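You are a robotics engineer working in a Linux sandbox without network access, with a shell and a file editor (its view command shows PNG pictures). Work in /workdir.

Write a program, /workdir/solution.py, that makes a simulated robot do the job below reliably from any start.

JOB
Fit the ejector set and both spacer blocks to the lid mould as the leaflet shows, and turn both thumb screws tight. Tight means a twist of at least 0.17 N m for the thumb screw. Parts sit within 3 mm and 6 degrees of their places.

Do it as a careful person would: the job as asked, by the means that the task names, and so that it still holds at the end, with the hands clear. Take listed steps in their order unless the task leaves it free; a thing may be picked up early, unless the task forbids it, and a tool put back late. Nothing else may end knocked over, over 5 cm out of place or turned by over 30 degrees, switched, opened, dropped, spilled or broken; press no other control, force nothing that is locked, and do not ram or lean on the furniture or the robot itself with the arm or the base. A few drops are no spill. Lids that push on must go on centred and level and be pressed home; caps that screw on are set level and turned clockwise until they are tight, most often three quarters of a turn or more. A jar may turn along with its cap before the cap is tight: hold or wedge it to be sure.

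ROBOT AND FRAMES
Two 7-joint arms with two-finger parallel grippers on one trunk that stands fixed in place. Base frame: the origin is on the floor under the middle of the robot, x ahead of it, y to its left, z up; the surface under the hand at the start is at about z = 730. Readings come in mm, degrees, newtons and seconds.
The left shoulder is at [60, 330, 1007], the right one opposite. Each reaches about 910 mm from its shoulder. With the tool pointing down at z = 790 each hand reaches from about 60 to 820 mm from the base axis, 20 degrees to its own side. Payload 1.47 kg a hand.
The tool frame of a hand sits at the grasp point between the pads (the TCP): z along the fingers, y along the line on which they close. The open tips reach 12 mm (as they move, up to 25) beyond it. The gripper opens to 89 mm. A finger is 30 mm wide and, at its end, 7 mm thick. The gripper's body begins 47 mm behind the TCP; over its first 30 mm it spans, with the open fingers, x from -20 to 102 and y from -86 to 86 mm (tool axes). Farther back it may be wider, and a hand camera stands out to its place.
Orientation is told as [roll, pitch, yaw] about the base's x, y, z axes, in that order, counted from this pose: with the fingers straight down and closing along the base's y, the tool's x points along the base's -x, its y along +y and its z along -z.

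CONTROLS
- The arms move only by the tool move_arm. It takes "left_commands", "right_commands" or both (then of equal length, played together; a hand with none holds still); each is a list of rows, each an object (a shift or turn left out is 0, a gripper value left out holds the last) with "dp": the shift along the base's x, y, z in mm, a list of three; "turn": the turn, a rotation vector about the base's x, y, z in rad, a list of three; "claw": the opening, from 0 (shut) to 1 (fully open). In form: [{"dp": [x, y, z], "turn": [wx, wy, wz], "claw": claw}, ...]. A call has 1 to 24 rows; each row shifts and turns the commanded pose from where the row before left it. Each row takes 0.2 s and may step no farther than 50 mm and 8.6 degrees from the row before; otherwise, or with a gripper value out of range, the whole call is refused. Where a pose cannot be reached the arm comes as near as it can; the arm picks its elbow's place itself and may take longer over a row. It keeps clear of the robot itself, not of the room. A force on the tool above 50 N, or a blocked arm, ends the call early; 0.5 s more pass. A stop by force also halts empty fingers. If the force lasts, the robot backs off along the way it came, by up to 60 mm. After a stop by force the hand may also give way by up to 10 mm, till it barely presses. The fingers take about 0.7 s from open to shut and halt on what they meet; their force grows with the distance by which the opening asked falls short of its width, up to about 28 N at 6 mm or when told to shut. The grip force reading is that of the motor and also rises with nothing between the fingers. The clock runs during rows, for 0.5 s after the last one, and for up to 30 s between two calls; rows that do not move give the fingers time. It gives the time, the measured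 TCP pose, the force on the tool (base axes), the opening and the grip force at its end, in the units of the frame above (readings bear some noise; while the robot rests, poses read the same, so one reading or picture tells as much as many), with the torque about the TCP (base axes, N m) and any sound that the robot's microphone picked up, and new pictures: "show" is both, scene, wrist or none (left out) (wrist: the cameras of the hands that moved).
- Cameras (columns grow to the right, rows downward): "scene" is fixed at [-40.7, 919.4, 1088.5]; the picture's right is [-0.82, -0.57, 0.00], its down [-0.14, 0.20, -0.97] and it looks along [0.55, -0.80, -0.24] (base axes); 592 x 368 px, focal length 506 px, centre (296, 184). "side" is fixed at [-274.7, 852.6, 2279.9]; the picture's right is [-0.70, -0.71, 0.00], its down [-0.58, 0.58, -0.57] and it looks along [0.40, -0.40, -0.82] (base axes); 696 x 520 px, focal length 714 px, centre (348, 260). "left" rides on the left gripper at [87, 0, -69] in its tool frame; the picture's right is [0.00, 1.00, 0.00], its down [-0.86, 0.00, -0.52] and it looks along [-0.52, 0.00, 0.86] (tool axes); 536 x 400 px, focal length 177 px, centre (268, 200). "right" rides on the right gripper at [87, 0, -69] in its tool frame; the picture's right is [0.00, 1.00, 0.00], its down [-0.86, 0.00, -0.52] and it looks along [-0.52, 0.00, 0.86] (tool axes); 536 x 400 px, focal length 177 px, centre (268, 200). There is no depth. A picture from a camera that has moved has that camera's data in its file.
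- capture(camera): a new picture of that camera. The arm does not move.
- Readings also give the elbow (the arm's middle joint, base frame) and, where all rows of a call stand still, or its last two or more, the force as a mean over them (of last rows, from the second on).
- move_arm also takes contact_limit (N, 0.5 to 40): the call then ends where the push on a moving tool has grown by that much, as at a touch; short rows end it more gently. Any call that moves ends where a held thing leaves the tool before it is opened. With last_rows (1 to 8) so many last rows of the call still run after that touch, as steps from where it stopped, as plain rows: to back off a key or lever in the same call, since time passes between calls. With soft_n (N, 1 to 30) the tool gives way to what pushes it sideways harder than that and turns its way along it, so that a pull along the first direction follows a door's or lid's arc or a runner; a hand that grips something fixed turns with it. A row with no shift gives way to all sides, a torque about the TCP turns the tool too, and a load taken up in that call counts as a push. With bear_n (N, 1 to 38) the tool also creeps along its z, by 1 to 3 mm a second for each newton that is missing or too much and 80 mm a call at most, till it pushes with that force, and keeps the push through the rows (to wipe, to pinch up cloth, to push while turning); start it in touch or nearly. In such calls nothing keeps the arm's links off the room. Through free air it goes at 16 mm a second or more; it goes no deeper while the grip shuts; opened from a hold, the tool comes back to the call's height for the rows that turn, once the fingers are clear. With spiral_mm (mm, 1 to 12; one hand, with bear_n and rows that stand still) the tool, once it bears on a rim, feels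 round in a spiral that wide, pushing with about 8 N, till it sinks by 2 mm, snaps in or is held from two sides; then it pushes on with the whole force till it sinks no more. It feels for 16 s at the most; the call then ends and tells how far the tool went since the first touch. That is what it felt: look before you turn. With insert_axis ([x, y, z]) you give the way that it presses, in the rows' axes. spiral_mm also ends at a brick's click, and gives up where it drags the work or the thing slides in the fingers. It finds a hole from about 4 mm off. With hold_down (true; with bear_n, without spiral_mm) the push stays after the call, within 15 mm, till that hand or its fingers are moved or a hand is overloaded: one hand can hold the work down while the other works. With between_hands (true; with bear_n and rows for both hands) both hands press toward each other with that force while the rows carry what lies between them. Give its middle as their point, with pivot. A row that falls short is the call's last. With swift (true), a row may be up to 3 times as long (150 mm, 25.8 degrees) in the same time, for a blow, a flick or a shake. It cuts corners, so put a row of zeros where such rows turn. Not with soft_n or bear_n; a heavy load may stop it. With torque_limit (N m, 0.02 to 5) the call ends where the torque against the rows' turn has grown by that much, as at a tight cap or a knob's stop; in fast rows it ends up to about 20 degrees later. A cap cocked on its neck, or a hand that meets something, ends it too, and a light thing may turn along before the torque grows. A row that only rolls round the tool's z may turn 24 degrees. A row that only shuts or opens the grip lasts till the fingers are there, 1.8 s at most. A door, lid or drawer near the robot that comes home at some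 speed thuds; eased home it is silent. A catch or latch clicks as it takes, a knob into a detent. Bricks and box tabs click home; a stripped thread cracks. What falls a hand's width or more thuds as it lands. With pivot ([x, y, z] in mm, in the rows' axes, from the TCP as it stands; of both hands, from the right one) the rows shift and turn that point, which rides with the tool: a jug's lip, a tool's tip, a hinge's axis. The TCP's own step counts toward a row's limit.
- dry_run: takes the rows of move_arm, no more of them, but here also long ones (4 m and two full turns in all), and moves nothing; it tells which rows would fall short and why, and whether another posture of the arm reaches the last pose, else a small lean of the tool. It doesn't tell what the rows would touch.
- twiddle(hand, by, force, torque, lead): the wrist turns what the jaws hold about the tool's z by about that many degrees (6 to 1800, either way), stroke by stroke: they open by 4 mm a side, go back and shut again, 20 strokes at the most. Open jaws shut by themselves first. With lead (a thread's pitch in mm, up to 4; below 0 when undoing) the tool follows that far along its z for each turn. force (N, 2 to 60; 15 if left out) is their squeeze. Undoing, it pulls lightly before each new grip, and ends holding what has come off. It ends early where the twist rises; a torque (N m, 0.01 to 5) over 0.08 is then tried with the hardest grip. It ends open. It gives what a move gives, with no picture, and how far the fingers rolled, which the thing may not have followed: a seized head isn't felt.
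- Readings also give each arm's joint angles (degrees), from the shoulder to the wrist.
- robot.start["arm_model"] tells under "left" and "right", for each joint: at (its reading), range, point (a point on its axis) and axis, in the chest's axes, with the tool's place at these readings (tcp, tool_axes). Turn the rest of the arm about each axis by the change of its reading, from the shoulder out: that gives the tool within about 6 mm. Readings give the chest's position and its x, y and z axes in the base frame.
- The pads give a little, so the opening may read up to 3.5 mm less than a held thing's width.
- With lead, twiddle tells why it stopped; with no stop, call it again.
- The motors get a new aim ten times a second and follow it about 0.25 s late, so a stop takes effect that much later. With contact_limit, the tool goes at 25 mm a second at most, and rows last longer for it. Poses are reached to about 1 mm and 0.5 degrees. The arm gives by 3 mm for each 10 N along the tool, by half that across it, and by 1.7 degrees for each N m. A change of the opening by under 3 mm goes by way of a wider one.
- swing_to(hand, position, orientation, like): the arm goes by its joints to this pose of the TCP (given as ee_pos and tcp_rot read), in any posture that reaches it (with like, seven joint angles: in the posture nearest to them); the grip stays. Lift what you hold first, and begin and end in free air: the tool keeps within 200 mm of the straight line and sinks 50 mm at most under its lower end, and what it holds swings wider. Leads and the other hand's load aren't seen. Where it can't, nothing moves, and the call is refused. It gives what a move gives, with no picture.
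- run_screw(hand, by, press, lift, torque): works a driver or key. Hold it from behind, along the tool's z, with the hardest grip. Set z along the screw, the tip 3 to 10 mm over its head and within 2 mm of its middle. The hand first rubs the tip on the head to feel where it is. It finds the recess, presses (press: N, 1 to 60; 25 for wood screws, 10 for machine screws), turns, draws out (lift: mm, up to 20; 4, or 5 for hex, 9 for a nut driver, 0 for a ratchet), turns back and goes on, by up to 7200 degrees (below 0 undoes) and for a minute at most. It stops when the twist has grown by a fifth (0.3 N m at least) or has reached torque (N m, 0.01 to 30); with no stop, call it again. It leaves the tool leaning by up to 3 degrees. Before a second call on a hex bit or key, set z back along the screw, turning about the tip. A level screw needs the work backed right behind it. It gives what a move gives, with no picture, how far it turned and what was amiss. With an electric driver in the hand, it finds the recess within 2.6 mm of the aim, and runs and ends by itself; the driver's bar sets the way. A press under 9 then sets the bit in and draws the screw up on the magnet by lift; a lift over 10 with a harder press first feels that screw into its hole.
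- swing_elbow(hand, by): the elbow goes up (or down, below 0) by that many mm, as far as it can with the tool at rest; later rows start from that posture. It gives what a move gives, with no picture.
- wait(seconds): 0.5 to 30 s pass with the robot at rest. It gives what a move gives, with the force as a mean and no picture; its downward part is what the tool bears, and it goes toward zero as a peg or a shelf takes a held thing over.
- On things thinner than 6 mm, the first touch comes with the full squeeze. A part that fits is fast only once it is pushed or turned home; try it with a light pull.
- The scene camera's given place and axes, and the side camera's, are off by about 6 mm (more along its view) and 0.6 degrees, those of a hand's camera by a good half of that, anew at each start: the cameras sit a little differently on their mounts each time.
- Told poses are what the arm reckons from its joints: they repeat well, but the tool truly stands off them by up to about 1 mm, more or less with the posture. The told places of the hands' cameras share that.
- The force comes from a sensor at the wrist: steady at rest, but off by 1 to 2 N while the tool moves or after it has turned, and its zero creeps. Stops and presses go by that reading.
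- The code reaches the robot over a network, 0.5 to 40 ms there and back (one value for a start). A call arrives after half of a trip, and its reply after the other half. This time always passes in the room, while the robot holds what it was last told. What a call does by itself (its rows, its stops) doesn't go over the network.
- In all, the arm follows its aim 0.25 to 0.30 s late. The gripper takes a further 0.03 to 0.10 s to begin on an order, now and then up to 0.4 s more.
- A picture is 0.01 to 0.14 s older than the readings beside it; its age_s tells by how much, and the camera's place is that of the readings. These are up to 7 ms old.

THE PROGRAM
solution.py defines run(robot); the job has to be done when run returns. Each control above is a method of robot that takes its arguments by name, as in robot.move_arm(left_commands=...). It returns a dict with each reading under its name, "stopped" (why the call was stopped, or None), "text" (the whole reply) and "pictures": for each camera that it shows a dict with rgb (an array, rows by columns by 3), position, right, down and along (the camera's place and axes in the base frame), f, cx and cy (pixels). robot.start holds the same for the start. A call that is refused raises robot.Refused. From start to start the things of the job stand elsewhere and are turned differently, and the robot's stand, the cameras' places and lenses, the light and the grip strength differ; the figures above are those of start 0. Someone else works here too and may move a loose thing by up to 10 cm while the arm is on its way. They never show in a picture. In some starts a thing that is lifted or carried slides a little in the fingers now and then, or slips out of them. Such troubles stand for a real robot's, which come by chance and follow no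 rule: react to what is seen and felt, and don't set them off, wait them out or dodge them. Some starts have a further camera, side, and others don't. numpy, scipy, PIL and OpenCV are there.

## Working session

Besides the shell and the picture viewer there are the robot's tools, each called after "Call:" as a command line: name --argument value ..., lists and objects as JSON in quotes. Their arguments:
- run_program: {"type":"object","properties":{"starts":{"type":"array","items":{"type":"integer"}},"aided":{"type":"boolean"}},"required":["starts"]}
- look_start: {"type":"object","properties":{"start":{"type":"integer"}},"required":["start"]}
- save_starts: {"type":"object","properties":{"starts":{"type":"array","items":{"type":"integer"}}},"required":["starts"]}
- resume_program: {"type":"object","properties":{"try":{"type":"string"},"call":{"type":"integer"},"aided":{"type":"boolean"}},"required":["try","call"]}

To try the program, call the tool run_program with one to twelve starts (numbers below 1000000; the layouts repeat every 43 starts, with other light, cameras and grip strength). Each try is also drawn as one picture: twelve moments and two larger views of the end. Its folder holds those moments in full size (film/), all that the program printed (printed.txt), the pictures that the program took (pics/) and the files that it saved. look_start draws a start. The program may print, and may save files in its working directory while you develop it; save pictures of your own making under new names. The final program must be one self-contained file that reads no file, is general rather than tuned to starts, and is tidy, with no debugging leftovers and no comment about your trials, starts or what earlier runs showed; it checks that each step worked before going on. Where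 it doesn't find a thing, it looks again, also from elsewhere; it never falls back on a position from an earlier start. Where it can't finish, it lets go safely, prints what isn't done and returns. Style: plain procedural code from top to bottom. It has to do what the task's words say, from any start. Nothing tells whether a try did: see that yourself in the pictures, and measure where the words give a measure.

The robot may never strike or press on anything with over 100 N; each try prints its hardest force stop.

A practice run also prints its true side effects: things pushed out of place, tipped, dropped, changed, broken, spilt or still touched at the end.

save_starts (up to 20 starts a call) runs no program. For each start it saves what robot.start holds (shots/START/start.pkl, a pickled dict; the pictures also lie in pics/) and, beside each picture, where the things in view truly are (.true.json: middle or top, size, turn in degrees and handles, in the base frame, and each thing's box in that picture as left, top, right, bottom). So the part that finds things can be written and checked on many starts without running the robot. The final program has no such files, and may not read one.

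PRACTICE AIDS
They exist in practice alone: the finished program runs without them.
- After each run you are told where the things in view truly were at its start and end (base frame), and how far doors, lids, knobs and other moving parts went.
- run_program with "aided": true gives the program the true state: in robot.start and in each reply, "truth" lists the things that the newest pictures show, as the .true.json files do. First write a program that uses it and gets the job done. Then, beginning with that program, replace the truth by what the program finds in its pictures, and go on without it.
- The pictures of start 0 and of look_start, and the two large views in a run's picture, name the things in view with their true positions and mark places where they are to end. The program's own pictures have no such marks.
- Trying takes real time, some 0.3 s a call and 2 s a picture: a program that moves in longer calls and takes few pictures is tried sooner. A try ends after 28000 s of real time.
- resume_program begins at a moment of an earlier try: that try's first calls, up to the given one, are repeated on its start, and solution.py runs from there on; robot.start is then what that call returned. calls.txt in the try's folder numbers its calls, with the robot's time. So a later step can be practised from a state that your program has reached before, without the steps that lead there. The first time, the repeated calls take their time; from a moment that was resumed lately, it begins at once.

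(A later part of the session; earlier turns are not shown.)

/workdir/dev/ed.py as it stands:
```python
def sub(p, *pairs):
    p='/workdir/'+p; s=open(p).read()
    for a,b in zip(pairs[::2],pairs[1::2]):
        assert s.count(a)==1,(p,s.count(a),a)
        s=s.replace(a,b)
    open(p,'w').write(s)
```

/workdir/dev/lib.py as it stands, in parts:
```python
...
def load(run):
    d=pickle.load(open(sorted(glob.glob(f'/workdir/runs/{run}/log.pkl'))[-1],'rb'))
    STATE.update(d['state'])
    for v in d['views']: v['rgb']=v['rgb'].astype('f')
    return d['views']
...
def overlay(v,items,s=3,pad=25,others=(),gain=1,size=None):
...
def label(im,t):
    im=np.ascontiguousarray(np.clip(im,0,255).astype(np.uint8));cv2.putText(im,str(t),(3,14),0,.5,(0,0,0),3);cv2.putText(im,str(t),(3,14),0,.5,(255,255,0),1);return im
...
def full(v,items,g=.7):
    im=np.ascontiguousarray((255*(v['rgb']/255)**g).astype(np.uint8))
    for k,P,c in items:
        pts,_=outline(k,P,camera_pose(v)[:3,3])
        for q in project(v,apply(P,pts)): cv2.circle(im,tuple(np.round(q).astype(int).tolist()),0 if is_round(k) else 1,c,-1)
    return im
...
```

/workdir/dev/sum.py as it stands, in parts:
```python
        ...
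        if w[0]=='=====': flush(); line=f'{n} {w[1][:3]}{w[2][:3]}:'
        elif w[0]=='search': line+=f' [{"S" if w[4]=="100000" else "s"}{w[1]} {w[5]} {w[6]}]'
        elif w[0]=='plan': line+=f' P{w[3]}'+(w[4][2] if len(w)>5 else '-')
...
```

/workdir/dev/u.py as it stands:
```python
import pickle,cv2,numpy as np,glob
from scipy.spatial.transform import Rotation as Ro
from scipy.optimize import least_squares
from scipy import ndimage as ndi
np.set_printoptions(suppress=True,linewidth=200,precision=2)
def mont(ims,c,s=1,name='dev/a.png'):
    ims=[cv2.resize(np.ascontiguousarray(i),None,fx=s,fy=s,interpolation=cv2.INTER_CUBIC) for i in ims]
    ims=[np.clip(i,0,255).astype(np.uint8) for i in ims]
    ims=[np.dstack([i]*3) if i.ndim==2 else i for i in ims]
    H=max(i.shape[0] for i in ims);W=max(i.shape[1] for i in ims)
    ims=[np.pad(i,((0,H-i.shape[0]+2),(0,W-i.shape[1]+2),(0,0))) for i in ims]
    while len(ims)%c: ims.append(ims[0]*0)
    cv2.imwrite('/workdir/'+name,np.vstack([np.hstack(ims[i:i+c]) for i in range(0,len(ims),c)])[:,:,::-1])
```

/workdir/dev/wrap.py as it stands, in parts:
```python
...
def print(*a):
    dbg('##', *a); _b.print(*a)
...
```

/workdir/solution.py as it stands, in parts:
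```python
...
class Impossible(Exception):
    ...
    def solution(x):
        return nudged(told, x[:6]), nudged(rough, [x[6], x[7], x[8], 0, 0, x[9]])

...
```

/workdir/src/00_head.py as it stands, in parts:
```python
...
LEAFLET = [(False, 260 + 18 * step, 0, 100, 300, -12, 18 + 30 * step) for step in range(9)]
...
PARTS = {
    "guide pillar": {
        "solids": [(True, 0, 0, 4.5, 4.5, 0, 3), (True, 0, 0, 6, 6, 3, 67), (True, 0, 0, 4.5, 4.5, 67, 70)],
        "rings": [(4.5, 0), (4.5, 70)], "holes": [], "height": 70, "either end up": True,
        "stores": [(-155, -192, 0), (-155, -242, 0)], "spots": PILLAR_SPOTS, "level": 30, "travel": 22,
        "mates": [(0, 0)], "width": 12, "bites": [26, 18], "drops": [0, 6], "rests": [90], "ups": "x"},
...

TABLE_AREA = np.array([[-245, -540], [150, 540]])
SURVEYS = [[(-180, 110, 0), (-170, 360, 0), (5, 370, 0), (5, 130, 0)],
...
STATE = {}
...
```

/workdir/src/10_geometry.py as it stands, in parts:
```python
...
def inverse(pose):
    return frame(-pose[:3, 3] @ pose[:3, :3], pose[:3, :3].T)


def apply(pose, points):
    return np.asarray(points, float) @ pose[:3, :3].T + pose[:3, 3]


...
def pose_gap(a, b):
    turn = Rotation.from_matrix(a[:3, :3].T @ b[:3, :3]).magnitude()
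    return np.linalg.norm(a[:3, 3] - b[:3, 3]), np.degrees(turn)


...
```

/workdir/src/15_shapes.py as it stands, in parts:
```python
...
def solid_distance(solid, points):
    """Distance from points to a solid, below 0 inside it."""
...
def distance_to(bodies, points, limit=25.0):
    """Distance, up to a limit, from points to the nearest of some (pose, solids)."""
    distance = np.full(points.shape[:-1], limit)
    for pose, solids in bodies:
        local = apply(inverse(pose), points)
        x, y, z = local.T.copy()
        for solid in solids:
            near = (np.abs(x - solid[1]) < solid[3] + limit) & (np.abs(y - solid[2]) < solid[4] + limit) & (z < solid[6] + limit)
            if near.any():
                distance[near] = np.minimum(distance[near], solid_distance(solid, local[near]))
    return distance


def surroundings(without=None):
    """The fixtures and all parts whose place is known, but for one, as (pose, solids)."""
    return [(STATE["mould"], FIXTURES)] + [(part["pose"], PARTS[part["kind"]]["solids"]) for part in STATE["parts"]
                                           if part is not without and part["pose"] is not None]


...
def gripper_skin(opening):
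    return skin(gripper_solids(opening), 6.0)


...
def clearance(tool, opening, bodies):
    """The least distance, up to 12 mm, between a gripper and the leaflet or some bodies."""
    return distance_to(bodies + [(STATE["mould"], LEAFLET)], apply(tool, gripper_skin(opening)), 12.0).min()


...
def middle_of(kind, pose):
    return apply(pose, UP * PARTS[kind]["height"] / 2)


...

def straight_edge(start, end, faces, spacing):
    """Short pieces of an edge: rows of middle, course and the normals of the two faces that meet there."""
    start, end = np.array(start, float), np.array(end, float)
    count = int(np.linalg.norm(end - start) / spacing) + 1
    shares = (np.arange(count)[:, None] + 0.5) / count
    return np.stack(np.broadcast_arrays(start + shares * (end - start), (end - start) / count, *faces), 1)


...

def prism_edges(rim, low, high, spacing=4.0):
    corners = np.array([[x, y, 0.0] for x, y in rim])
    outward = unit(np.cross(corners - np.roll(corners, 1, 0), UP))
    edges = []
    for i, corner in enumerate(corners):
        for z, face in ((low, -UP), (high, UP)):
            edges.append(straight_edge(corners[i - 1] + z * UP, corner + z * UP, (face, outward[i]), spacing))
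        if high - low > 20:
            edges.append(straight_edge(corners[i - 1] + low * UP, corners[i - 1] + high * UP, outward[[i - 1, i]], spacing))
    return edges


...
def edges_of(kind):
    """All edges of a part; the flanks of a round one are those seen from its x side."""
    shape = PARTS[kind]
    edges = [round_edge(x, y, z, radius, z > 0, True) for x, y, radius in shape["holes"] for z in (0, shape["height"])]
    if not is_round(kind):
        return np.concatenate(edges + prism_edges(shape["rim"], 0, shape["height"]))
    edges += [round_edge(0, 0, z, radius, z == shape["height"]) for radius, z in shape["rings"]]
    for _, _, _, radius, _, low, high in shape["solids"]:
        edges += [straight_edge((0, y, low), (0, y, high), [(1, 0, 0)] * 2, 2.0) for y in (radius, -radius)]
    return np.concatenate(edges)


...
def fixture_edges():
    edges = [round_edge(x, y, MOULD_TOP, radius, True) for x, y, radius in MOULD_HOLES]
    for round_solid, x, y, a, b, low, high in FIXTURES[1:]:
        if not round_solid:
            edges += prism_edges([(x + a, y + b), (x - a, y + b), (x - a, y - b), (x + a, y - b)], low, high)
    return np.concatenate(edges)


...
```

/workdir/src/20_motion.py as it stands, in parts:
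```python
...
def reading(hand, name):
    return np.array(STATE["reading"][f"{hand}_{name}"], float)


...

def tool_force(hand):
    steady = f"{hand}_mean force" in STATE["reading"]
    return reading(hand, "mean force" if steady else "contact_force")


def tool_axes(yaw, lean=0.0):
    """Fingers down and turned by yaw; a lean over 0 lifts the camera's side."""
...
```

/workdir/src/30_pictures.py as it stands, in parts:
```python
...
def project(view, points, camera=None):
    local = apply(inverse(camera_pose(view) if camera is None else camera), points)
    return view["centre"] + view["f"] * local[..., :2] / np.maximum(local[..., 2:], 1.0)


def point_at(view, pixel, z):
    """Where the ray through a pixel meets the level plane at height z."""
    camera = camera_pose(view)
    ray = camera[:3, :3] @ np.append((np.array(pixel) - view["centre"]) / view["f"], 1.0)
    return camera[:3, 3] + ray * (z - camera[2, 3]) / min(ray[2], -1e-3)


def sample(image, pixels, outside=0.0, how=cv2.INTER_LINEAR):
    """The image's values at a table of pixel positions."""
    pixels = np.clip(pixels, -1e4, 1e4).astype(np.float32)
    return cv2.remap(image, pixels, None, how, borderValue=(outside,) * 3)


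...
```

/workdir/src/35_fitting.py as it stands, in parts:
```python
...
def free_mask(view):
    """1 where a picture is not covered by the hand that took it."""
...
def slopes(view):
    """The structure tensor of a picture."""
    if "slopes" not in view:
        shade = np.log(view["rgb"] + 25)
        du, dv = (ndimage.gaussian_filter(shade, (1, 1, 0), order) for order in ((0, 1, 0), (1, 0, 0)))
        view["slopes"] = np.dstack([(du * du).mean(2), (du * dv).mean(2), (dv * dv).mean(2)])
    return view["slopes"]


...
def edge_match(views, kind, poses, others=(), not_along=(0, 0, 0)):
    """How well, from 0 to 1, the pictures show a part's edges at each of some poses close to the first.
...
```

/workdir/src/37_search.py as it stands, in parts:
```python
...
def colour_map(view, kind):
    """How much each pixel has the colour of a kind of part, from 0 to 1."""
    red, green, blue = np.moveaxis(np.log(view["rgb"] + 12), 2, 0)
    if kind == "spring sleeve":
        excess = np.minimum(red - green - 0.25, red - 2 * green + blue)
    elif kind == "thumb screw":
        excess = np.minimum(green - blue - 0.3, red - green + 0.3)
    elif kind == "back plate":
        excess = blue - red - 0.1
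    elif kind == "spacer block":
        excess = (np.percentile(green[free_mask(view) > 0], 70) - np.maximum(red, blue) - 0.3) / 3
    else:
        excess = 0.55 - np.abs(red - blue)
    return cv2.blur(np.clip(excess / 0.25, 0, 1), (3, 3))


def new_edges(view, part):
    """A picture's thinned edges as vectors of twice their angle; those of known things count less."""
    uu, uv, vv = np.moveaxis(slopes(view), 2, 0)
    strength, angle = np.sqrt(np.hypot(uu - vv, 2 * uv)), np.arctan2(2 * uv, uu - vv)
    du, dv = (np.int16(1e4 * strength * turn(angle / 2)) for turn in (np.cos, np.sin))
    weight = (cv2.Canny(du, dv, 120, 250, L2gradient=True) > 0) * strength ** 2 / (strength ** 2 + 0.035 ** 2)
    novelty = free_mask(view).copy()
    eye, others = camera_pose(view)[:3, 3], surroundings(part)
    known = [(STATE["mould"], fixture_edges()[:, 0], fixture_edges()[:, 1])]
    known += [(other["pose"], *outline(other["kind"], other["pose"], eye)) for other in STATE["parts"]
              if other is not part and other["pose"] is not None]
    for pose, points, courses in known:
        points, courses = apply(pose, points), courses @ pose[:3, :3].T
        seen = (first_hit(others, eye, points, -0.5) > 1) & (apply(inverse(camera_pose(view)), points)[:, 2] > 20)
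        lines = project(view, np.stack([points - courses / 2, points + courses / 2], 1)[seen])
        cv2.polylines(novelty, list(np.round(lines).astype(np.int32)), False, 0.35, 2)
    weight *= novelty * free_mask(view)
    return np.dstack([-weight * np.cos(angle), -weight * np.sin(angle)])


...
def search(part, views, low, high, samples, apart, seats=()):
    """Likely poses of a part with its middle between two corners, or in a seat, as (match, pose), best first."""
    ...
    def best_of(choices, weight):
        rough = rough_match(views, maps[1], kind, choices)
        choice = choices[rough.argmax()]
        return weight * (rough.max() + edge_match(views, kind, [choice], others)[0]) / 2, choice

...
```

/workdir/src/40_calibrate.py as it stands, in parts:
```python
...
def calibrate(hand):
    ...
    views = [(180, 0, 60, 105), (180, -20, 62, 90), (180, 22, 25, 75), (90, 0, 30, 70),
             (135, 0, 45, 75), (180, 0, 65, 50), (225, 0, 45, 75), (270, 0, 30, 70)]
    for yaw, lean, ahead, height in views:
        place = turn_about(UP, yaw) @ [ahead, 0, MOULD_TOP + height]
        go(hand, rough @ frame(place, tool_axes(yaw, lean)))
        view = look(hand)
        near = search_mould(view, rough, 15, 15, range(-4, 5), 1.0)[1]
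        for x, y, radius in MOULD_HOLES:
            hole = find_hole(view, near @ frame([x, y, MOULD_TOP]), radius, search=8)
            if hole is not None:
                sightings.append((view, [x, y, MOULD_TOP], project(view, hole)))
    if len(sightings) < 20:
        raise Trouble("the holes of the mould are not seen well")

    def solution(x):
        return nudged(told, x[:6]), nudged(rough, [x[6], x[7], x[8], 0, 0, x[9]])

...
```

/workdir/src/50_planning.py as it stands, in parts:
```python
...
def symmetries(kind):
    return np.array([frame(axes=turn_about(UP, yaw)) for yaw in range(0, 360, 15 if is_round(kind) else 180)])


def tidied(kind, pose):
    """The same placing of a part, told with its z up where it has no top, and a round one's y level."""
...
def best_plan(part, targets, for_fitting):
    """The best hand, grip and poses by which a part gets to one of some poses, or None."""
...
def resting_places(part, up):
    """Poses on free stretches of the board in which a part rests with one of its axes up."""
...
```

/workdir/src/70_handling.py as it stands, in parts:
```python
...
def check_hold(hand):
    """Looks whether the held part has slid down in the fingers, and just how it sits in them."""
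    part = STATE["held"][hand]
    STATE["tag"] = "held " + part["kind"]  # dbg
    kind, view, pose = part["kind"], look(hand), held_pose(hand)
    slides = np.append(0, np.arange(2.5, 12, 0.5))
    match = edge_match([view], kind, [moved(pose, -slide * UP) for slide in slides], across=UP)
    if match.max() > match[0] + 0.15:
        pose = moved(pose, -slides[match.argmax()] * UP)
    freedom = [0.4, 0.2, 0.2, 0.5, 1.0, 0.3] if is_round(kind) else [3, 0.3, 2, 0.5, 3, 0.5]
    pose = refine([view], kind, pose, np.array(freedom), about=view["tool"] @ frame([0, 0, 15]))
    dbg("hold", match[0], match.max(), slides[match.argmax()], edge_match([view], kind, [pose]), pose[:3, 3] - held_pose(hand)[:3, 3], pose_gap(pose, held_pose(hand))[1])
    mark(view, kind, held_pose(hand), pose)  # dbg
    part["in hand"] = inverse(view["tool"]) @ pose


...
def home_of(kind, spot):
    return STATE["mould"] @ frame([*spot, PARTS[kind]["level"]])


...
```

```bash
cd /workdir && sed -i 's/across=UP)/not_along=UP)/' src/70_handling.py && cat > dev/lint.py <<'EOF'
import ast,sys,builtins,inspect,symtable
src=open(sys.argv[1]).read();tree=ast.parse(src);G={};exec(compile(src,'s','exec'),G)
bad=0
defs={n.name:n for n in reversed(tree.body) if isinstance(n,ast.FunctionDef)}
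for n in ast.walk(tree):
    if isinstance(n,ast.Call) and isinstance(n.func,ast.Name) and n.func.id in defs:
        if any(isinstance(a,ast.Starred) for a in n.args) or any(k.arg is None for k in n.keywords): continue
        try: inspect.signature(G[n.func.id]).bind(*n.args,**{k.arg:0 for k in n.keywords})
        except TypeError as e: print('line',n.lineno,n.func.id,e);bad=1
def walk(t):
    global bad
    for s in t.get_symbols():
        if s.is_global() and s.is_referenced() and s.get_name() not in G and not hasattr(builtins,s.get_name()): print('undefined',s.get_name(),'in',t.get_name());bad=1
        if t.get_type()=='function' and s.is_local() and s.get_name() in defs and not s.is_namespace(): print('shadows',s.get_name(),'in',t.get_name())
    for c in t.get_children(): walk(c)
walk(symtable.symtable(src,'s','exec'))
used={n.id for n in ast.walk(tree) if isinstance(n,ast.Name) and isinstance(n.ctx,ast.Load)}
un=[k for k in G if k not in used and not k.startswith('_') and k!='run']
if un: print('unused',un)
sys.exit(bad)
EOF
cat > dev/build.sh <<'EOF'
#!/bin/bash
cd /workdir; cat src/*.py "$@" dev/wrap.py > solution.py; python3 dev/lint.py solution.py
EOF
dev/build.sh; dev/sum.py 011 | grep -E "^---|cal" | sed 's/ cal [0-9.]*//g'
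```

```text
undefined spot in top
undefined y in top
undefined x in top
undefined step in top
shadows search in find_hole
shadows fit in find_hole
shadows order in genexpr
shadows fit in calibrate
unused ['tool_force', 'point_at']
--- runs/011_start1
 [S0 0.67/0/1.0 0.59/0/1.0] [s1 0.56/0/1.0 0.34/12/1.0] [S2 0.59/0/1.0 0.44/204/0.0] [s3 0.55/0/1.0 0.37/15/1.0] [S4 0.65/0/1.0 0.61/1/0.0] [s5 0.68/0/1.0 0.36/3/-0.0] [S6 0.63/0/-0.0 0.42/225/-0.0] [s7 0.72/1/-0.0 0.43/1/0.0]
   Traceback (most recent call last):
--- runs/011_start16
 [S0 0.64/0/1.0 0.63/0/1.0] [s1 0.61/0/1.0 0.39/15/1.0] [S2 0.63/0/1.0 0.37/59/1.0] [s3 0.63/0/1.0 0.24/22/-0.5] [S4 0.74/0/1.0 0.68/0/1.0] [s5 0.79/0/1.0 0.40/2/0.0] [S6 0.67/0/1.0 0.50/25/0.0] [s7 0.78/0/1.0 0.38/2/0.0]
   Traceback (most recent call last):
--- runs/011_start2
 [S0 0.67/0/1.0 0.62/1/1.0] [s1 0.60/1/1.0 0.40/10/1.0] [S2 0.62/1/1.0 0.44/207/0.0] [s3 0.59/1/1.0 0.40/9/1.0] [S4 0.66/0/1.0 0.66/1/1.0] [s5 0.71/0/1.0 0.38/3/0.0] [S6 0.65/1/1.0 0.43/292/0.0] [s7 0.75/0/1.0 0.38/3/-0.0]
   Traceback (most recent call last):
--- runs/011_start20
 [S0 0.63/1/1.0 0.60/1/1.0] [s1 0.60/1/1.0 0.42/9/1.0] [S2 0.60/0/1.0 0.43/312/0.0] [s3 0.64/0/1.0 0.43/8/1.0] [S4 0.71/0/1.0 0.63/0/1.0] [s5 0.76/0/1.0 0.39/1/-0.0] [S6 0.63/1/1.0 0.43/276/0.0] [s7 0.76/1/1.0 0.41/2/0.0]
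   Traceback (most recent call last):
--- runs/011_start28
 [S0 0.64/0/1.0 0.61/2/1.0] [s1 0.57/0/1.0 0.39/10/1.0] [S2 0.60/2/1.0 0.43/362/0.0] [s3 0.46/3/1.0 0.42/14/1.0] [S4 0.70/0/1.0 0.68/0/1.0] [s5 0.75/0/1.0 0.38/2/0.0] [S6 0.68/1/1.0 0.40/1/0.0] [s7 0.72/0/1.0 0.34/3/0.0]
   Traceback (most recent call last):
--- runs/011_start29
 [S0 0.65/0/1.0 0.57/0/1.0] [s1 0.60/0/1.0 0.39/14/1.0] [S2 0.57/0/1.0 0.43/237/0.0] [s3 0.53/0/1.0 0.26/18/-0.0] [S4 0.71/0/1.0 0.58/1/0.0] [s5 0.78/0/1.0 0.40/3/0.0] [S6 0.61/1/0.0 0.48/2/1.0] [s7 0.63/1/0.0 0.41/0/0.0]
   Traceback (most recent call last):
--- runs/011_start30
 [S0 0.61/1/1.0 0.46/8/1.0] [s1 0.57/0/1.0 0.38/18/1.0] [S2 0.63/0/1.0 0.37/148/0.1] [s3 0.63/0/1.0 0.41/20/1.0] [S4 0.60/0/1.0 0.54/0/0.0] [s5 0.71/0/1.0 0.39/2/0.0] [S6 0.54/0/0.0 0.41/4/1.0] [s7 0.70/0/-0.0 0.49/1/-0.0]
   Traceback (most recent call last):
--- runs/011_start36
 [S0 0.69/0/1.0 0.50/1/1.0] [s1 0.63/0/1.0 0.42/14/1.0] [S2 0.42/348/0.0 0.37/136/0.1] [s3 0.33/346/1.0 0.33/338/1.0] [s4 0.35/136/0.1 0.35/137/-0.1] [s5 0.55/1/1.0 0.37/7/1.0] [S6 0.62/1/1.0 0.57/1/1.0] [s7 0.66/0/1.0 0.37/2/0.0] [S8 0.57/1/1.0 0.40/320/0.0] [s9 0.69/0/1.0 0.38/2/0.0]
   Traceback (most recent call last):
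--- runs/011_start37
 [S0 0.63/0/1.0 0.45/6/0.0] [s1 0.56/0/1.0 0.34/12/1.0] [S2 0.45/6/0.0 0.44/319/-0.0] [s3 0.51/1/0.0 0.46/15/0.0] [S4 0.71/0/1.0 0.65/0/1.0] [s5 0.76/0/1.0 0.38/2/0.0] [S6 0.65/0/1.0 0.42/233/0.0] [s7 0.73/0/1.0 0.38/2/-0.0]
   Traceback (most recent call last):
--- runs/011_start41
 [S0 0.63/0/1.0 0.62/0/1.0] [s1 0.61/0/1.0 0.39/11/1.0] [S2 0.63/0/1.0 0.37/20/0.0] [s3 0.58/0/1.0 0.38/8/1.0] [S4 0.67/0/1.0 0.60/0/1.0] [s5 0.76/0/1.0 0.39/3/0.0] [S6 0.59/0/1.0 0.38/436/0.0] [s7 0.75/0/1.0 0.35/3/0.0]
   Traceback (most recent call last):
```

```bash
cd /workdir && python3 - <<'EOF'
import sys;sys.path.insert(0,'dev')
from ed import sub
sub('dev/lint.py',"if s.is_global() and s.is_referenced()","if t.get_name()!='top' and s.is_global() and s.is_referenced()")
sub('src/20_motion.py','''def tool_force(hand):
    steady = f"{hand}_mean force" in STATE["reading"]
    return reading(hand, "mean force" if steady else "contact_force")


''','')
s=open('src/30_pictures.py').read()
a=s.index('def point_at');b=s.index('def sample')
s=s[:a]+s[b:]
s=s.replace('search','reach').replace('fit = ','circle = ').replace('fit.x','circle.x').replace('fit.fun','circle.fun')
open('src/30_pictures.py','w').write(s)
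s=open('src/40_calibrate.py').read()
s=s.replace('search=8','reach=8').replace('    fit = ','    result = ').replace('fit.x','result.x').replace('fit.fun','result.fun')
open('src/40_calibrate.py','w').write(s)
sub('src/35_fitting.py','order) for order in','along) for along in')
EOF
dev/build.sh
cat > dev/tplan.py <<'EOF'
exec(open('/workdir/dev/lib.py').read())
import time
def dbg(*a): print('    ',*[round(x,2) if isinstance(x,float) else x for x in a[1:]])
def plan_move(part,targets,ff):
    STATE['refused']=[];t=time.time()
    p=best_plan(part,targets,ff) if len(targets) else None
    if time.time()-t>3: print('      took',round(time.time()-t))
    return p
def route(part,home):
    for i in range(4):
        p=plan_move(part,home@symmetries(part['kind']),True)
        if p: return
        for up in PARTS[part['kind']]['ups']:
            p=plan_move(part,resting_places(part,up),False)
            if p: part['pose']=tidied(part['kind'],p['target']);print('     aside',up,(p['target'][:3,3]-STATE['mould'][:3,3]).round());break
        else: print('     STUCK');return
if __name__=='__main__':
  for r in sys.argv[1:]:
    load(r);print(r)
    for kind,sh in PARTS.items():
        for spot in sh['spots']:
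            home=home_of(kind,spot)
            part=min([p for p in STATE['parts'] if p['kind']==kind and p['spot'] is None],key=lambda o:pose_gap(o['pose'],home)[0])
            out=[];d0=dbg
            def dbg(*a): out.append(a)
            route(part,home);dbg=d0
            if len(out)>1 or out[0][2]>6: [dbg(*a) for a in out]
            part['pose']=home;part['spot']=spot
EOF
time python3 dev/tplan.py 011_start{1,29,30,28,37,41,2,20,36,16} | cut -c1-170
```

```text
011_start1
      took 90
     spring sleeve 15.7 ('left', 25, 49, 6, [17.2, 0.0, 22.3], [(16, [4.0, -14.0, 0.0]), (150, [-37.0, -65.0, 0.0])])
011_start29
      took 78
     spring sleeve 12.78 ('right', 25, 49, 12, [16.4, 0.0, 11.5], [(193, [-0.0, 0.0, 0.0]), (270, [90.0, -0.0, 0.0])])
011_start30
      took 66
     spring sleeve 12.84 ('right', 25, 49, 12, [16.9, 0.0, 11.5], [(176, [-0.0, -0.0, 0.0]), (300, [78.0, 45.0, -0.0])])
011_start28
011_start37
      took 30
     spring sleeve 8.65 ('left', 25, 49, 6, [-6.4, 0.0, 30.2], [(100, [-15.0, -2.0, 0.0]), (165, [-4.0, -14.0, 0.0])])
     aside y [ -70. -366.   95.]
     spacer block 30.0 None
     spacer block 30.0 None
     spacer block 17.69 ('right', 48, 62, 0, [20.0, 6.9, 24.0], [(188, [4.0, -30.0, 0.0]), (180, [0.0, 60.0, -0.0])])
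     spacer block 12.93 ('right', 22, 46, 0, [0.0, -14.0, 45.4], [(90, [60.0, 0.0, -0.0]), (270, [30.0, -0.0, 0.0])])
011_start41
      took 22
     spring sleeve 8.24 ('left', 25, 49, 0, [0.9, 0.0, 33.8], [(177, [1.0, 15.0, -0.0]), (120, [13.0, 7.0, -0.0])])
     spacer block 8.12 ('left', 22, 46, 0, [-0.0, -3.1, 46.6], [(270, [-15.0, 0.0, 0.0]), (90, [15.0, -0.0, 0.0])])
011_start2
      took 9
     spring sleeve 8.36 ('left', 25, 49, 0, [-4.9, 0.0, 32.2], [(189, [-2.0, 15.0, 0.0]), (165, [4.0, 14.0, -0.0])])
011_start20
     spacer block 8.32 ('right', 22, 46, 0, [0.0, 3.1, 46.6], [(266, [15.0, -1.0, 0.0]), (270, [15.0, 0.0, -0.0])])
011_start36
      took 21
     spring sleeve 9.0 ('left', 25, 49, 0, [4.9, 0.0, 32.2], [(176, [-1.0, -15.0, 0.0]), (135, [-11.0, -11.0, 0.0])])
     spacer block 8.37 ('right', 22, 46, 0, [0.0, 3.1, 46.6], [(268, [15.0, -1.0, 0.0]), (270, [15.0, 0.0, -0.0])])
011_start16
real	5m37.242s
user	5m36.681s
sys	0m0.610s
```

```bash
cd /workdir && python3 - <<'EOF'
import sys;sys.path.insert(0,'dev')
from ed import sub
sub('src/15_shapes.py','''    distance = np.full(points.shape[:-1], limit)
    for pose, solids in bodies:
        local = apply(inverse(pose), points)
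        x, y, z = local.T.copy()
        for solid in solids:
            near = (np.abs(x - solid[1]) < solid[3] + limit) & (np.abs(y - solid[2]) < solid[4] + limit) & (z < solid[6] + limit)
            if near.any():
                distance[near] = np.minimum(distance[near], solid_distance(solid, local[near]))
    return distance
''','''    distance, columns = np.full(len(points), limit), points.T.copy()
    corners = np.array(list(itertools.product(*zip(columns.min(1), columns.max(1)))))
    for pose, solids in bodies:
        back, sizes = inverse(pose), np.array(solids)
        low = np.column_stack([sizes[:, 1:3] - sizes[:, 3:5], sizes[:, 5]]) - limit
        high = np.column_stack([sizes[:, 1:3] + sizes[:, 3:5], sizes[:, 6]]) + limit
        bounds = apply(back, corners)
        close = np.flatnonzero(((bounds.max(0) > low) & (bounds.min(0) < high)).all(1))
        local = back[:3, :3] @ columns + back[:3, 3:] if len(close) else None
        for i in close:
            near = np.flatnonzero(((local > low[i, :, None]) & (local < high[i, :, None])).all(0))
            distance[near] = np.minimum(distance[near], solid_distance(solids[i], local[:, near].T))
    return distance
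''','''    return distance_to(bodies + [(STATE["mould"], LEAFLET)], apply(tool, gripper_skin(opening)), 12.0).min()
''','''    for every in (17, 1):
        gap = distance_to(bodies + [(STATE["mould"], LEAFLET)], apply(tool, gripper_skin(opening)[::every]), 12.0).min()
        if gap < 0:
            break
    return gap
''')
EOF
python3 -m cProfile -s tottime dev/tplan.py 011_start29 | head -24 | cut -c1-150
```

```text
011_start29
      took 60
     spring sleeve 12.78 ('right', 25, 49, 12, [16.4, 0.0, 11.5], [(193, [-0.0, 0.0, 0.0]), (270, [90.0, -0.0, 0.0])])
         46328292 function calls (46311864 primitive calls) in 61.541 seconds

   Ordered by: internal time

   ncalls  tottime  percall  cumtime  percall filename:lineno(function)
    42046   16.448    0.000   55.320    0.001 15_shapes.py:13(distance_to)
  2989912    5.388    0.000    5.388    0.000 {method 'reduce' of 'numpy.ufunc' objects}
   319756    4.308    0.000    9.234    0.000 15_shapes.py:3(solid_distance)
  1247184    4.005    0.000    5.501    0.000 _shape_base_impl.py:628(column_stack)
   689718    3.874    0.000    4.075    0.000 10_geometry.py:28(apply)
  1914756    2.486    0.000    2.486    0.000 {built-in method numpy.array}
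   623592    2.308    0.000    5.447    0.000 10_geometry.py:24(inverse)
   382251    1.723    0.000    2.900    0.000 _linalg.py:2623(norm)
   944193    1.586    0.000    5.473    0.000 numeric.py:680(flatnonzero)
   655508    1.575    0.000    2.176    0.000 _twodim_base_impl.py:176(eye)
   655483    1.149    0.000    3.325    0.000 10_geometry.py:18(frame)
   179721    1.012    0.000    1.180    0.000 shape_base.py:380(stack)
   944193    0.932    0.000    1.652    0.000 fromnumeric.py:1904(ravel)
  1426905    0.689    0.000    1.069    0.000 shape_base.py:208(_arrays_for_stack_dispatcher)
   969525    0.675    0.000    1.626    0.000 fromnumeric.py:51(_wrapfunc)
   944193    0.616    0.000    0.616    0.000 {method 'nonzero' of 'numpy.ndarray' objects}
```

```bash
cd /workdir && cat > dev/tsearch.py <<'EOF'
"""re-run recorded searches: tsearch.py seeds RUN:idx ..."""
exec(open('/workdir/dev/lib.py').read())
import time
ims=[]
for a in sys.argv[2:]:
    r,ns=a.split(':');D=pickle.load(open(f'/workdir/runs/{r}/log.pkl','rb'));STATE.update(D['state']);V=D['views']
    for n in ns.split(','):
        S=D['searches'][int(n)];k=S['kind']
        views=[dict(V[i],rgb=V[i]['rgb'].astype('f')) for i in S['views']]
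        part={'kind':k,'pose':None,'spot':None};STATE['parts']=S['parts']+[part];out=[];t=time.time();res=S['results']
        for seed in range(int(sys.argv[1])):
            STATE['random']=np.random.default_rng(seed)
            res=search(part,views,*S['args'])
            out.append(' '.join('%.2f/%d'%(m,min([np.linalg.norm(middle_of(k,P)-t['centre']) for t in S['truth']],default=-1)) for m,P in res[:2]))
        print(r,n,k,' | '.join(out),'%.0fs'%(time.time()-t))
        if S['args'][2]<50000:
            for v in views:
                try: ims.append(label(overlay(v,[(k,res[0][1],G)],others=surroundings(),gain=1.5,size=260,pad=14),f'{r[4:]} {n}'))
                except Exception as e: pass
if ims: mont(ims,6)
EOF
python3 dev/tsearch.py 4 011_start28:2,3 011_start37:2,3 011_start36:2,5 011_start30:0
```

```text
011_start28 2 spacer block 0.43/307 0.43/368 | 0.60/2 0.43/368 | 0.43/307 0.43/368 | 0.43/307 0.43/368 22s
011_start28 3 spacer block 0.60/3 0.38/26 | 0.60/3 0.40/20 | 0.60/3 0.39/17 | 0.60/3 0.39/23 13s
011_start37 2 spacer block 0.45/6 0.44/363 | 0.45/6 0.44/313 | 0.45/6 0.43/374 | 0.45/6 0.45/321 21s
011_start37 3 spacer block 0.51/1 0.46/15 | 0.51/1 0.46/15 | 0.51/1 0.46/14 | 0.51/1 0.46/10 12s
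011_start36 2 spacer block 0.50/1 0.41/353 | 0.41/349 0.41/318 | 0.41/356 0.37/13 | 0.42/348 0.37/13 22s
011_start36 5 spacer block 0.55/1 0.37/7 | 0.55/1 0.35/11 | 0.55/1 0.37/7 | 0.55/1 0.32/28 12s
011_start30 0 spacer block 0.61/1 0.46/8 | 0.62/0 0.61/1 | 0.62/0 0.61/1 | 0.62/0 0.61/1 22s
```

View /workdir/dev/a.png

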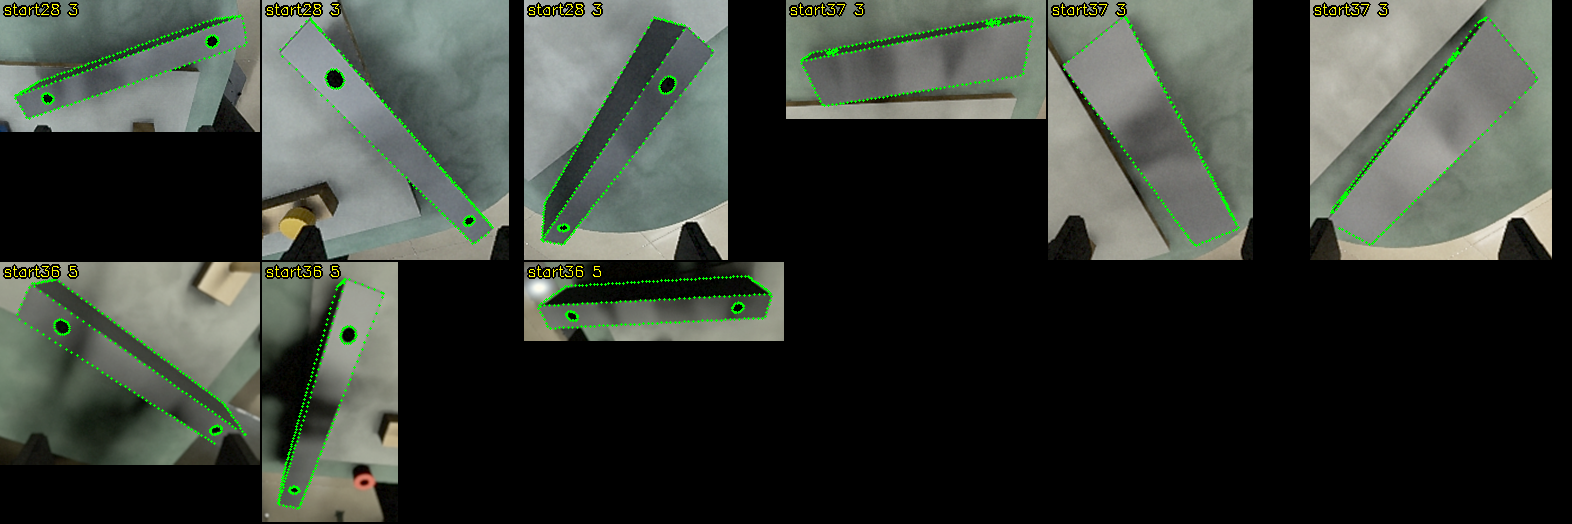

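```bash
cd /workdir && python3 - <<'EOF'
import sys;sys.path.insert(0,'dev')
from ed import sub
sub('src/37_search.py','''    elif kind == "spacer block":
        excess = (np.percentile(green[free_mask(view) > 0], 70) - np.maximum(red, blue) - 0.3) / 3
''','','return weight * (rough.max() + edge_match(views, kind, [choice], others)[0]) / 2, choice','return weight * np.sqrt(max(rough.max(), 0) * edge_match(views, kind, [choice], others)[0]), choice')
EOF
(python3 dev/tsearch.py 4 011_start28:2,3 011_start37:2,3 011_start1:2 > /tmp/a.txt &  python3 dev/tsearch.py 4 011_start36:2,5,3 011_start30:0 010_start4:3 >/tmp/b.txt; wait); cat /tmp/a.txt /tmp/b.txt
```

```text
011_start28 2 spacer block 0.48/363 0.47/322 | 0.63/2 0.50/317 | 0.50/312 0.48/370 | 0.63/2 0.51/328 35s
011_start28 3 spacer block 0.38/7 0.26/19 | 0.70/3 0.37/7 | 0.67/3 0.45/23 | 0.71/3 0.38/7 15s
011_start37 2 spacer block 0.59/1 0.50/362 | 0.58/1 0.50/322 | 0.59/2 0.48/336 | 0.52/10 0.50/322 36s
011_start37 3 spacer block 0.64/1 0.57/14 | 0.64/1 0.57/14 | 0.64/1 0.57/14 | 0.64/1 0.57/14 17s
011_start1 2 spacer block 0.64/0 0.48/210 | 0.64/0 0.48/204 | 0.64/0 0.48/206 | 0.64/0 0.48/204 26s
011_start36 2 spacer block 0.51/1 0.46/181 | 0.47/181 0.45/191 | 0.47/182 0.47/185 | 0.51/1 0.48/182 32s
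011_start36 5 spacer block 0.60/1 0.41/9 | 0.60/1 0.38/20 | 0.60/1 0.39/11 | 0.60/1 0.37/20 14s
011_start36 3 spacer block 0.50/341 0.48/311 | 0.48/311 0.35/367 | 0.48/311 0.36/356 | 0.48/311 0.35/358 17s
011_start30 0 spacer block 0.71/0 0.63/1 | 0.71/0 0.63/1 | 0.71/0 0.63/1 | 0.71/0 0.63/1 35s
010_start4 3 spacer block 0.61/0 0.39/8 | 0.61/0 0.39/8 | 0.60/0 0.39/8 | 0.61/0 0.36/21 15s
```

```bash
cd /workdir && cat > dev/tshow.py <<'EOF'
"""show the top results of a search on whole views: tshow.py RUN idx [seed]"""
exec(open('/workdir/dev/lib.py').read())
D=pickle.load(open(f'/workdir/runs/{sys.argv[1]}/log.pkl','rb'));STATE.update(D['state']);V=D['views'];ims=[]
for n in sys.argv[2].split(','):
    S=D['searches'][int(n)];k=S['kind'];views=[dict(V[i],rgb=V[i]['rgb'].astype('f')) for i in S['views']]
    part={'kind':k,'pose':None,'spot':None};STATE['parts']=S['parts']+[part];res=S['results']
    if len(sys.argv)>3: STATE['random']=np.random.default_rng(int(sys.argv[3]));res=search(part,views,*S['args'])
    print(n,[(round(m,2),(middle_of(k,P)-STATE['mould'][:3,3]).round().tolist()) for m,P in res[:3]],[((t['centre']-STATE['mould'][:3,3]).round().tolist(),t['tilt']) for t in S['truth']])
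    for v in views:
        im=full(v,[(k,P,c) for (m,P),c in zip(res,(G,Cy))])
        for t in S['truth']: cv2.circle(im,tuple(np.round(project(v,np.array(t['centre']))).astype(int).tolist()),14,Rd,1)
        ims.append(im)
mont(ims,3 if len(ims) in (3,6) else 4,1 if len(ims)<7 else .8)
EOF
python3 dev/tshow.py 011_start36 2,3 1
```

```text
2 [(np.float64(0.47), [143.0, -271.0, 35.0]), (np.float64(0.45), [143.0, -202.0, 35.0]), (np.float64(0.45), [143.0, 205.0, 35.0])] [([-141.0, 427.0, 24.0], 0), ([-38.0, -264.0, 24.0], 0)]
3 [(np.float64(0.48), [115.0, 249.0, 14.0]), (np.float64(0.35), [147.0, 200.0, 33.0]), (np.float64(0.35), [147.0, 245.0, 32.0])] [([-141.0, 427.0, 24.0], 0), ([-38.0, -264.0, 24.0], 0)]
```

View /workdir/dev/a.png

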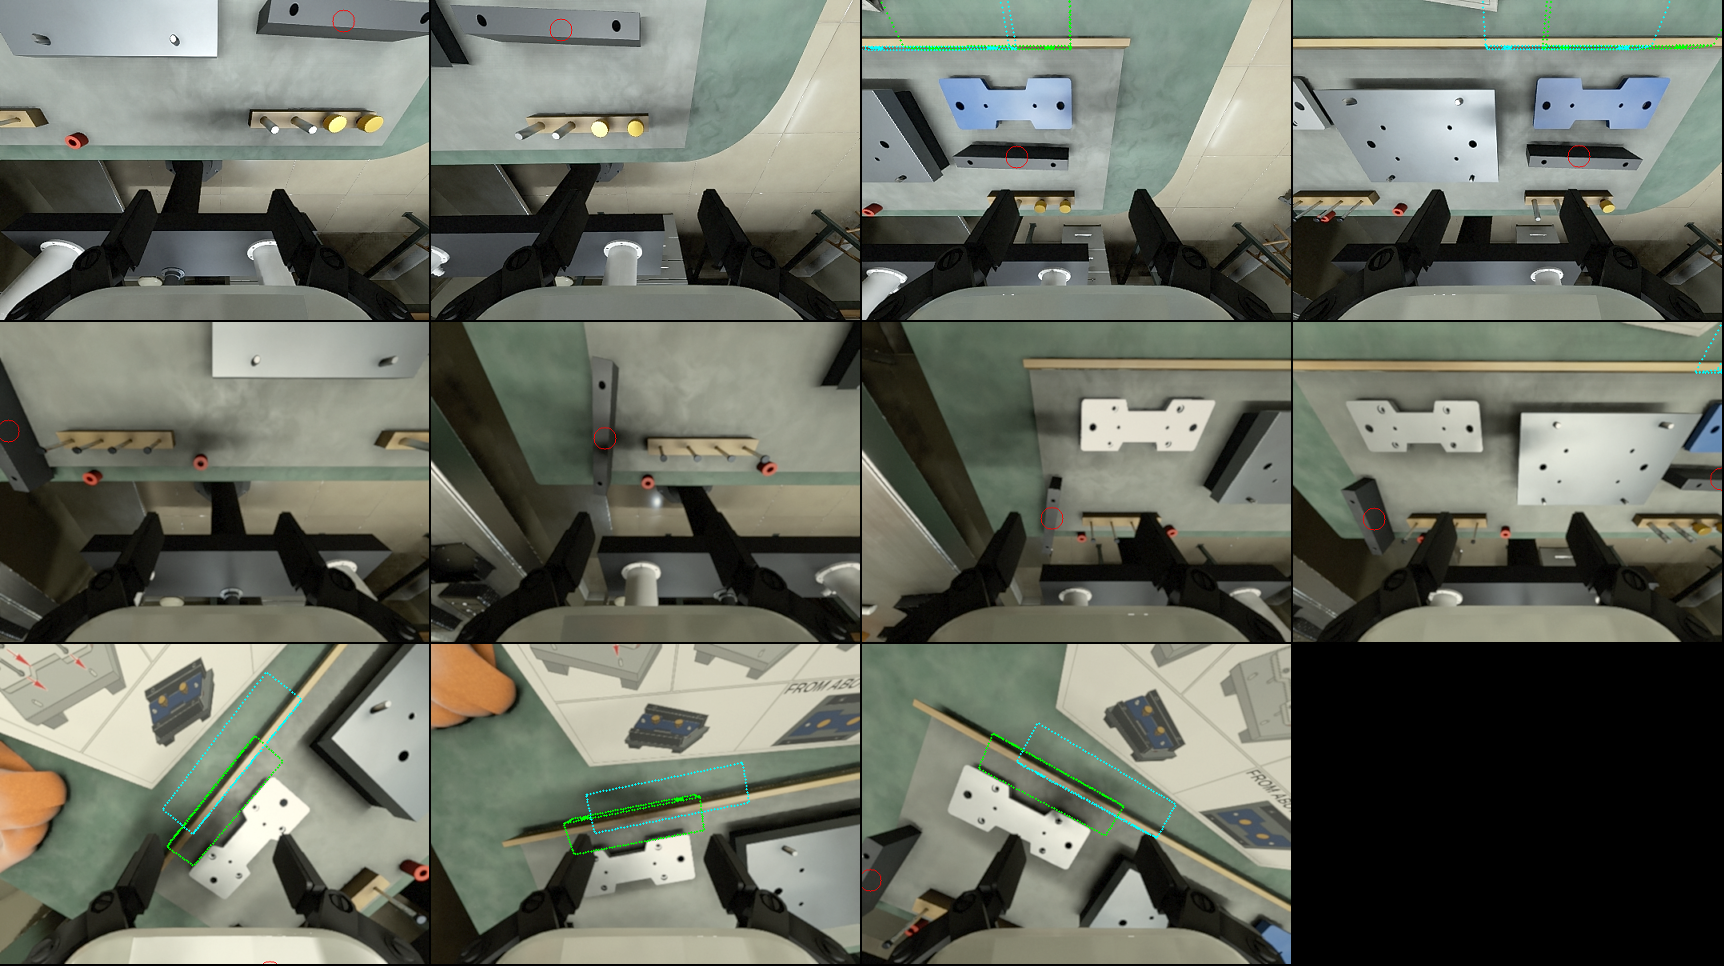

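```bash
cd /workdir && python3 - <<'EOF'
import sys;sys.path.insert(0,'dev')
from ed import sub
sub('src/15_shapes.py','''def straight_edge(start, end, faces, spacing):''','''def straight_edge(start, end, faces, spacing, most=500):''',
'count = int(np.linalg.norm(end - start) / spacing) + 1','count = min(int(np.linalg.norm(end - start) / spacing) + 1, most)',
'def prism_edges(rim, low, high, spacing=4.0):','def prism_edges(rim, low, high, spacing, most=500):',
'(face, outward[i]), spacing))','(face, outward[i]), spacing, most))',
'outward[[i - 1, i]], spacing))','outward[[i - 1, i]], 4.0))',
'prism_edges(shape["rim"], 0, shape["height"])','prism_edges(shape["rim"], 0, shape["height"], 2.5, 24)',
'(x + a, y - b)], low, high)','(x + a, y - b)], low, high, 4.0)')
sub('src/37_search.py','False, 0.35, 2)','False, 0.25, 3)',
'''    else:
        excess = 0.55 - np.abs(red - blue)
''','''    elif kind == "spacer block":
        excess = np.minimum(0.45 - (red - blue), 0.55 - 2 * (2 * green - red - blue))
    else:
        excess = 0.55 - np.abs(red - blue)
''')
sub('src/00_head.py','[150, 540]','[118, 540]')
sub('src/60_finding.py','100000','250000','15000','30000')
sub('dev/tsearch.py',"res=search(part,views,*S['args'])","lo,hi,n_,ap,se=S['args'];res=search(part,views,lo,np.maximum(lo,np.minimum(hi,STATE['mould'][:2,3]+TABLE_AREA[1])),250000 if n_>50000 else 30000,ap,se)")
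sub('dev/sum.py','w[4]=="100000"','int(w[4])>50000')
EOF
(python3 dev/tsearch.py 4 011_start28:2,3 011_start37:2,3 011_start1:2 > /tmp/a.txt &  python3 dev/tsearch.py 4 011_start36:2,5,3 011_start30:0 010_start4:3 >/tmp/b.txt; wait); cat /tmp/a.txt /tmp/b.txt
```

```text
011_start28 2 spacer block 0.62/2 0.37/377 | 0.41/301 0.39/359 | 0.39/350 0.37/326 | 0.43/267 0.39/351 46s
011_start28 3 spacer block 0.70/3 0.36/7 | 0.70/3 0.36/7 | 0.70/3 0.36/7 | 0.70/3 0.36/7 19s
011_start37 2 spacer block 0.55/1 0.39/186 | 0.55/1 0.40/306 | 0.56/1 0.40/254 | 0.55/1 0.40/266 45s
011_start37 3 spacer block 0.61/1 0.51/8 | 0.61/1 0.51/7 | 0.61/1 0.51/8 | 0.61/1 0.51/16 13s
011_start1 2 spacer block 0.62/0 0.42/171 | 0.62/0 0.41/170 | 0.62/0 0.41/286 | 0.62/0 0.42/167 39s
011_start36 2 spacer block 0.48/1 0.40/285 | 0.48/0 0.36/160 | 0.48/1 0.37/277 | 0.48/0 0.35/148 48s
011_start36 5 spacer block 0.61/1 0.29/20 | 0.61/1 0.28/28 | 0.60/1 0.28/28 | 0.61/1 0.29/20 17s
011_start36 3 spacer block 0.40/336 0.27/318 | 0.40/337 0.33/317 | 0.40/338 0.29/341 | 0.41/338 0.28/329 16s
011_start30 0 spacer block 0.68/0 0.58/1 | 0.68/0 0.58/1 | 0.68/0 0.58/1 | 0.68/0 0.58/1 40s
010_start4 3 spacer block 0.62/0 0.29/20 | 0.62/0 0.29/8 | 0.62/0 0.29/20 | 0.62/0 0.29/20 19s
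```

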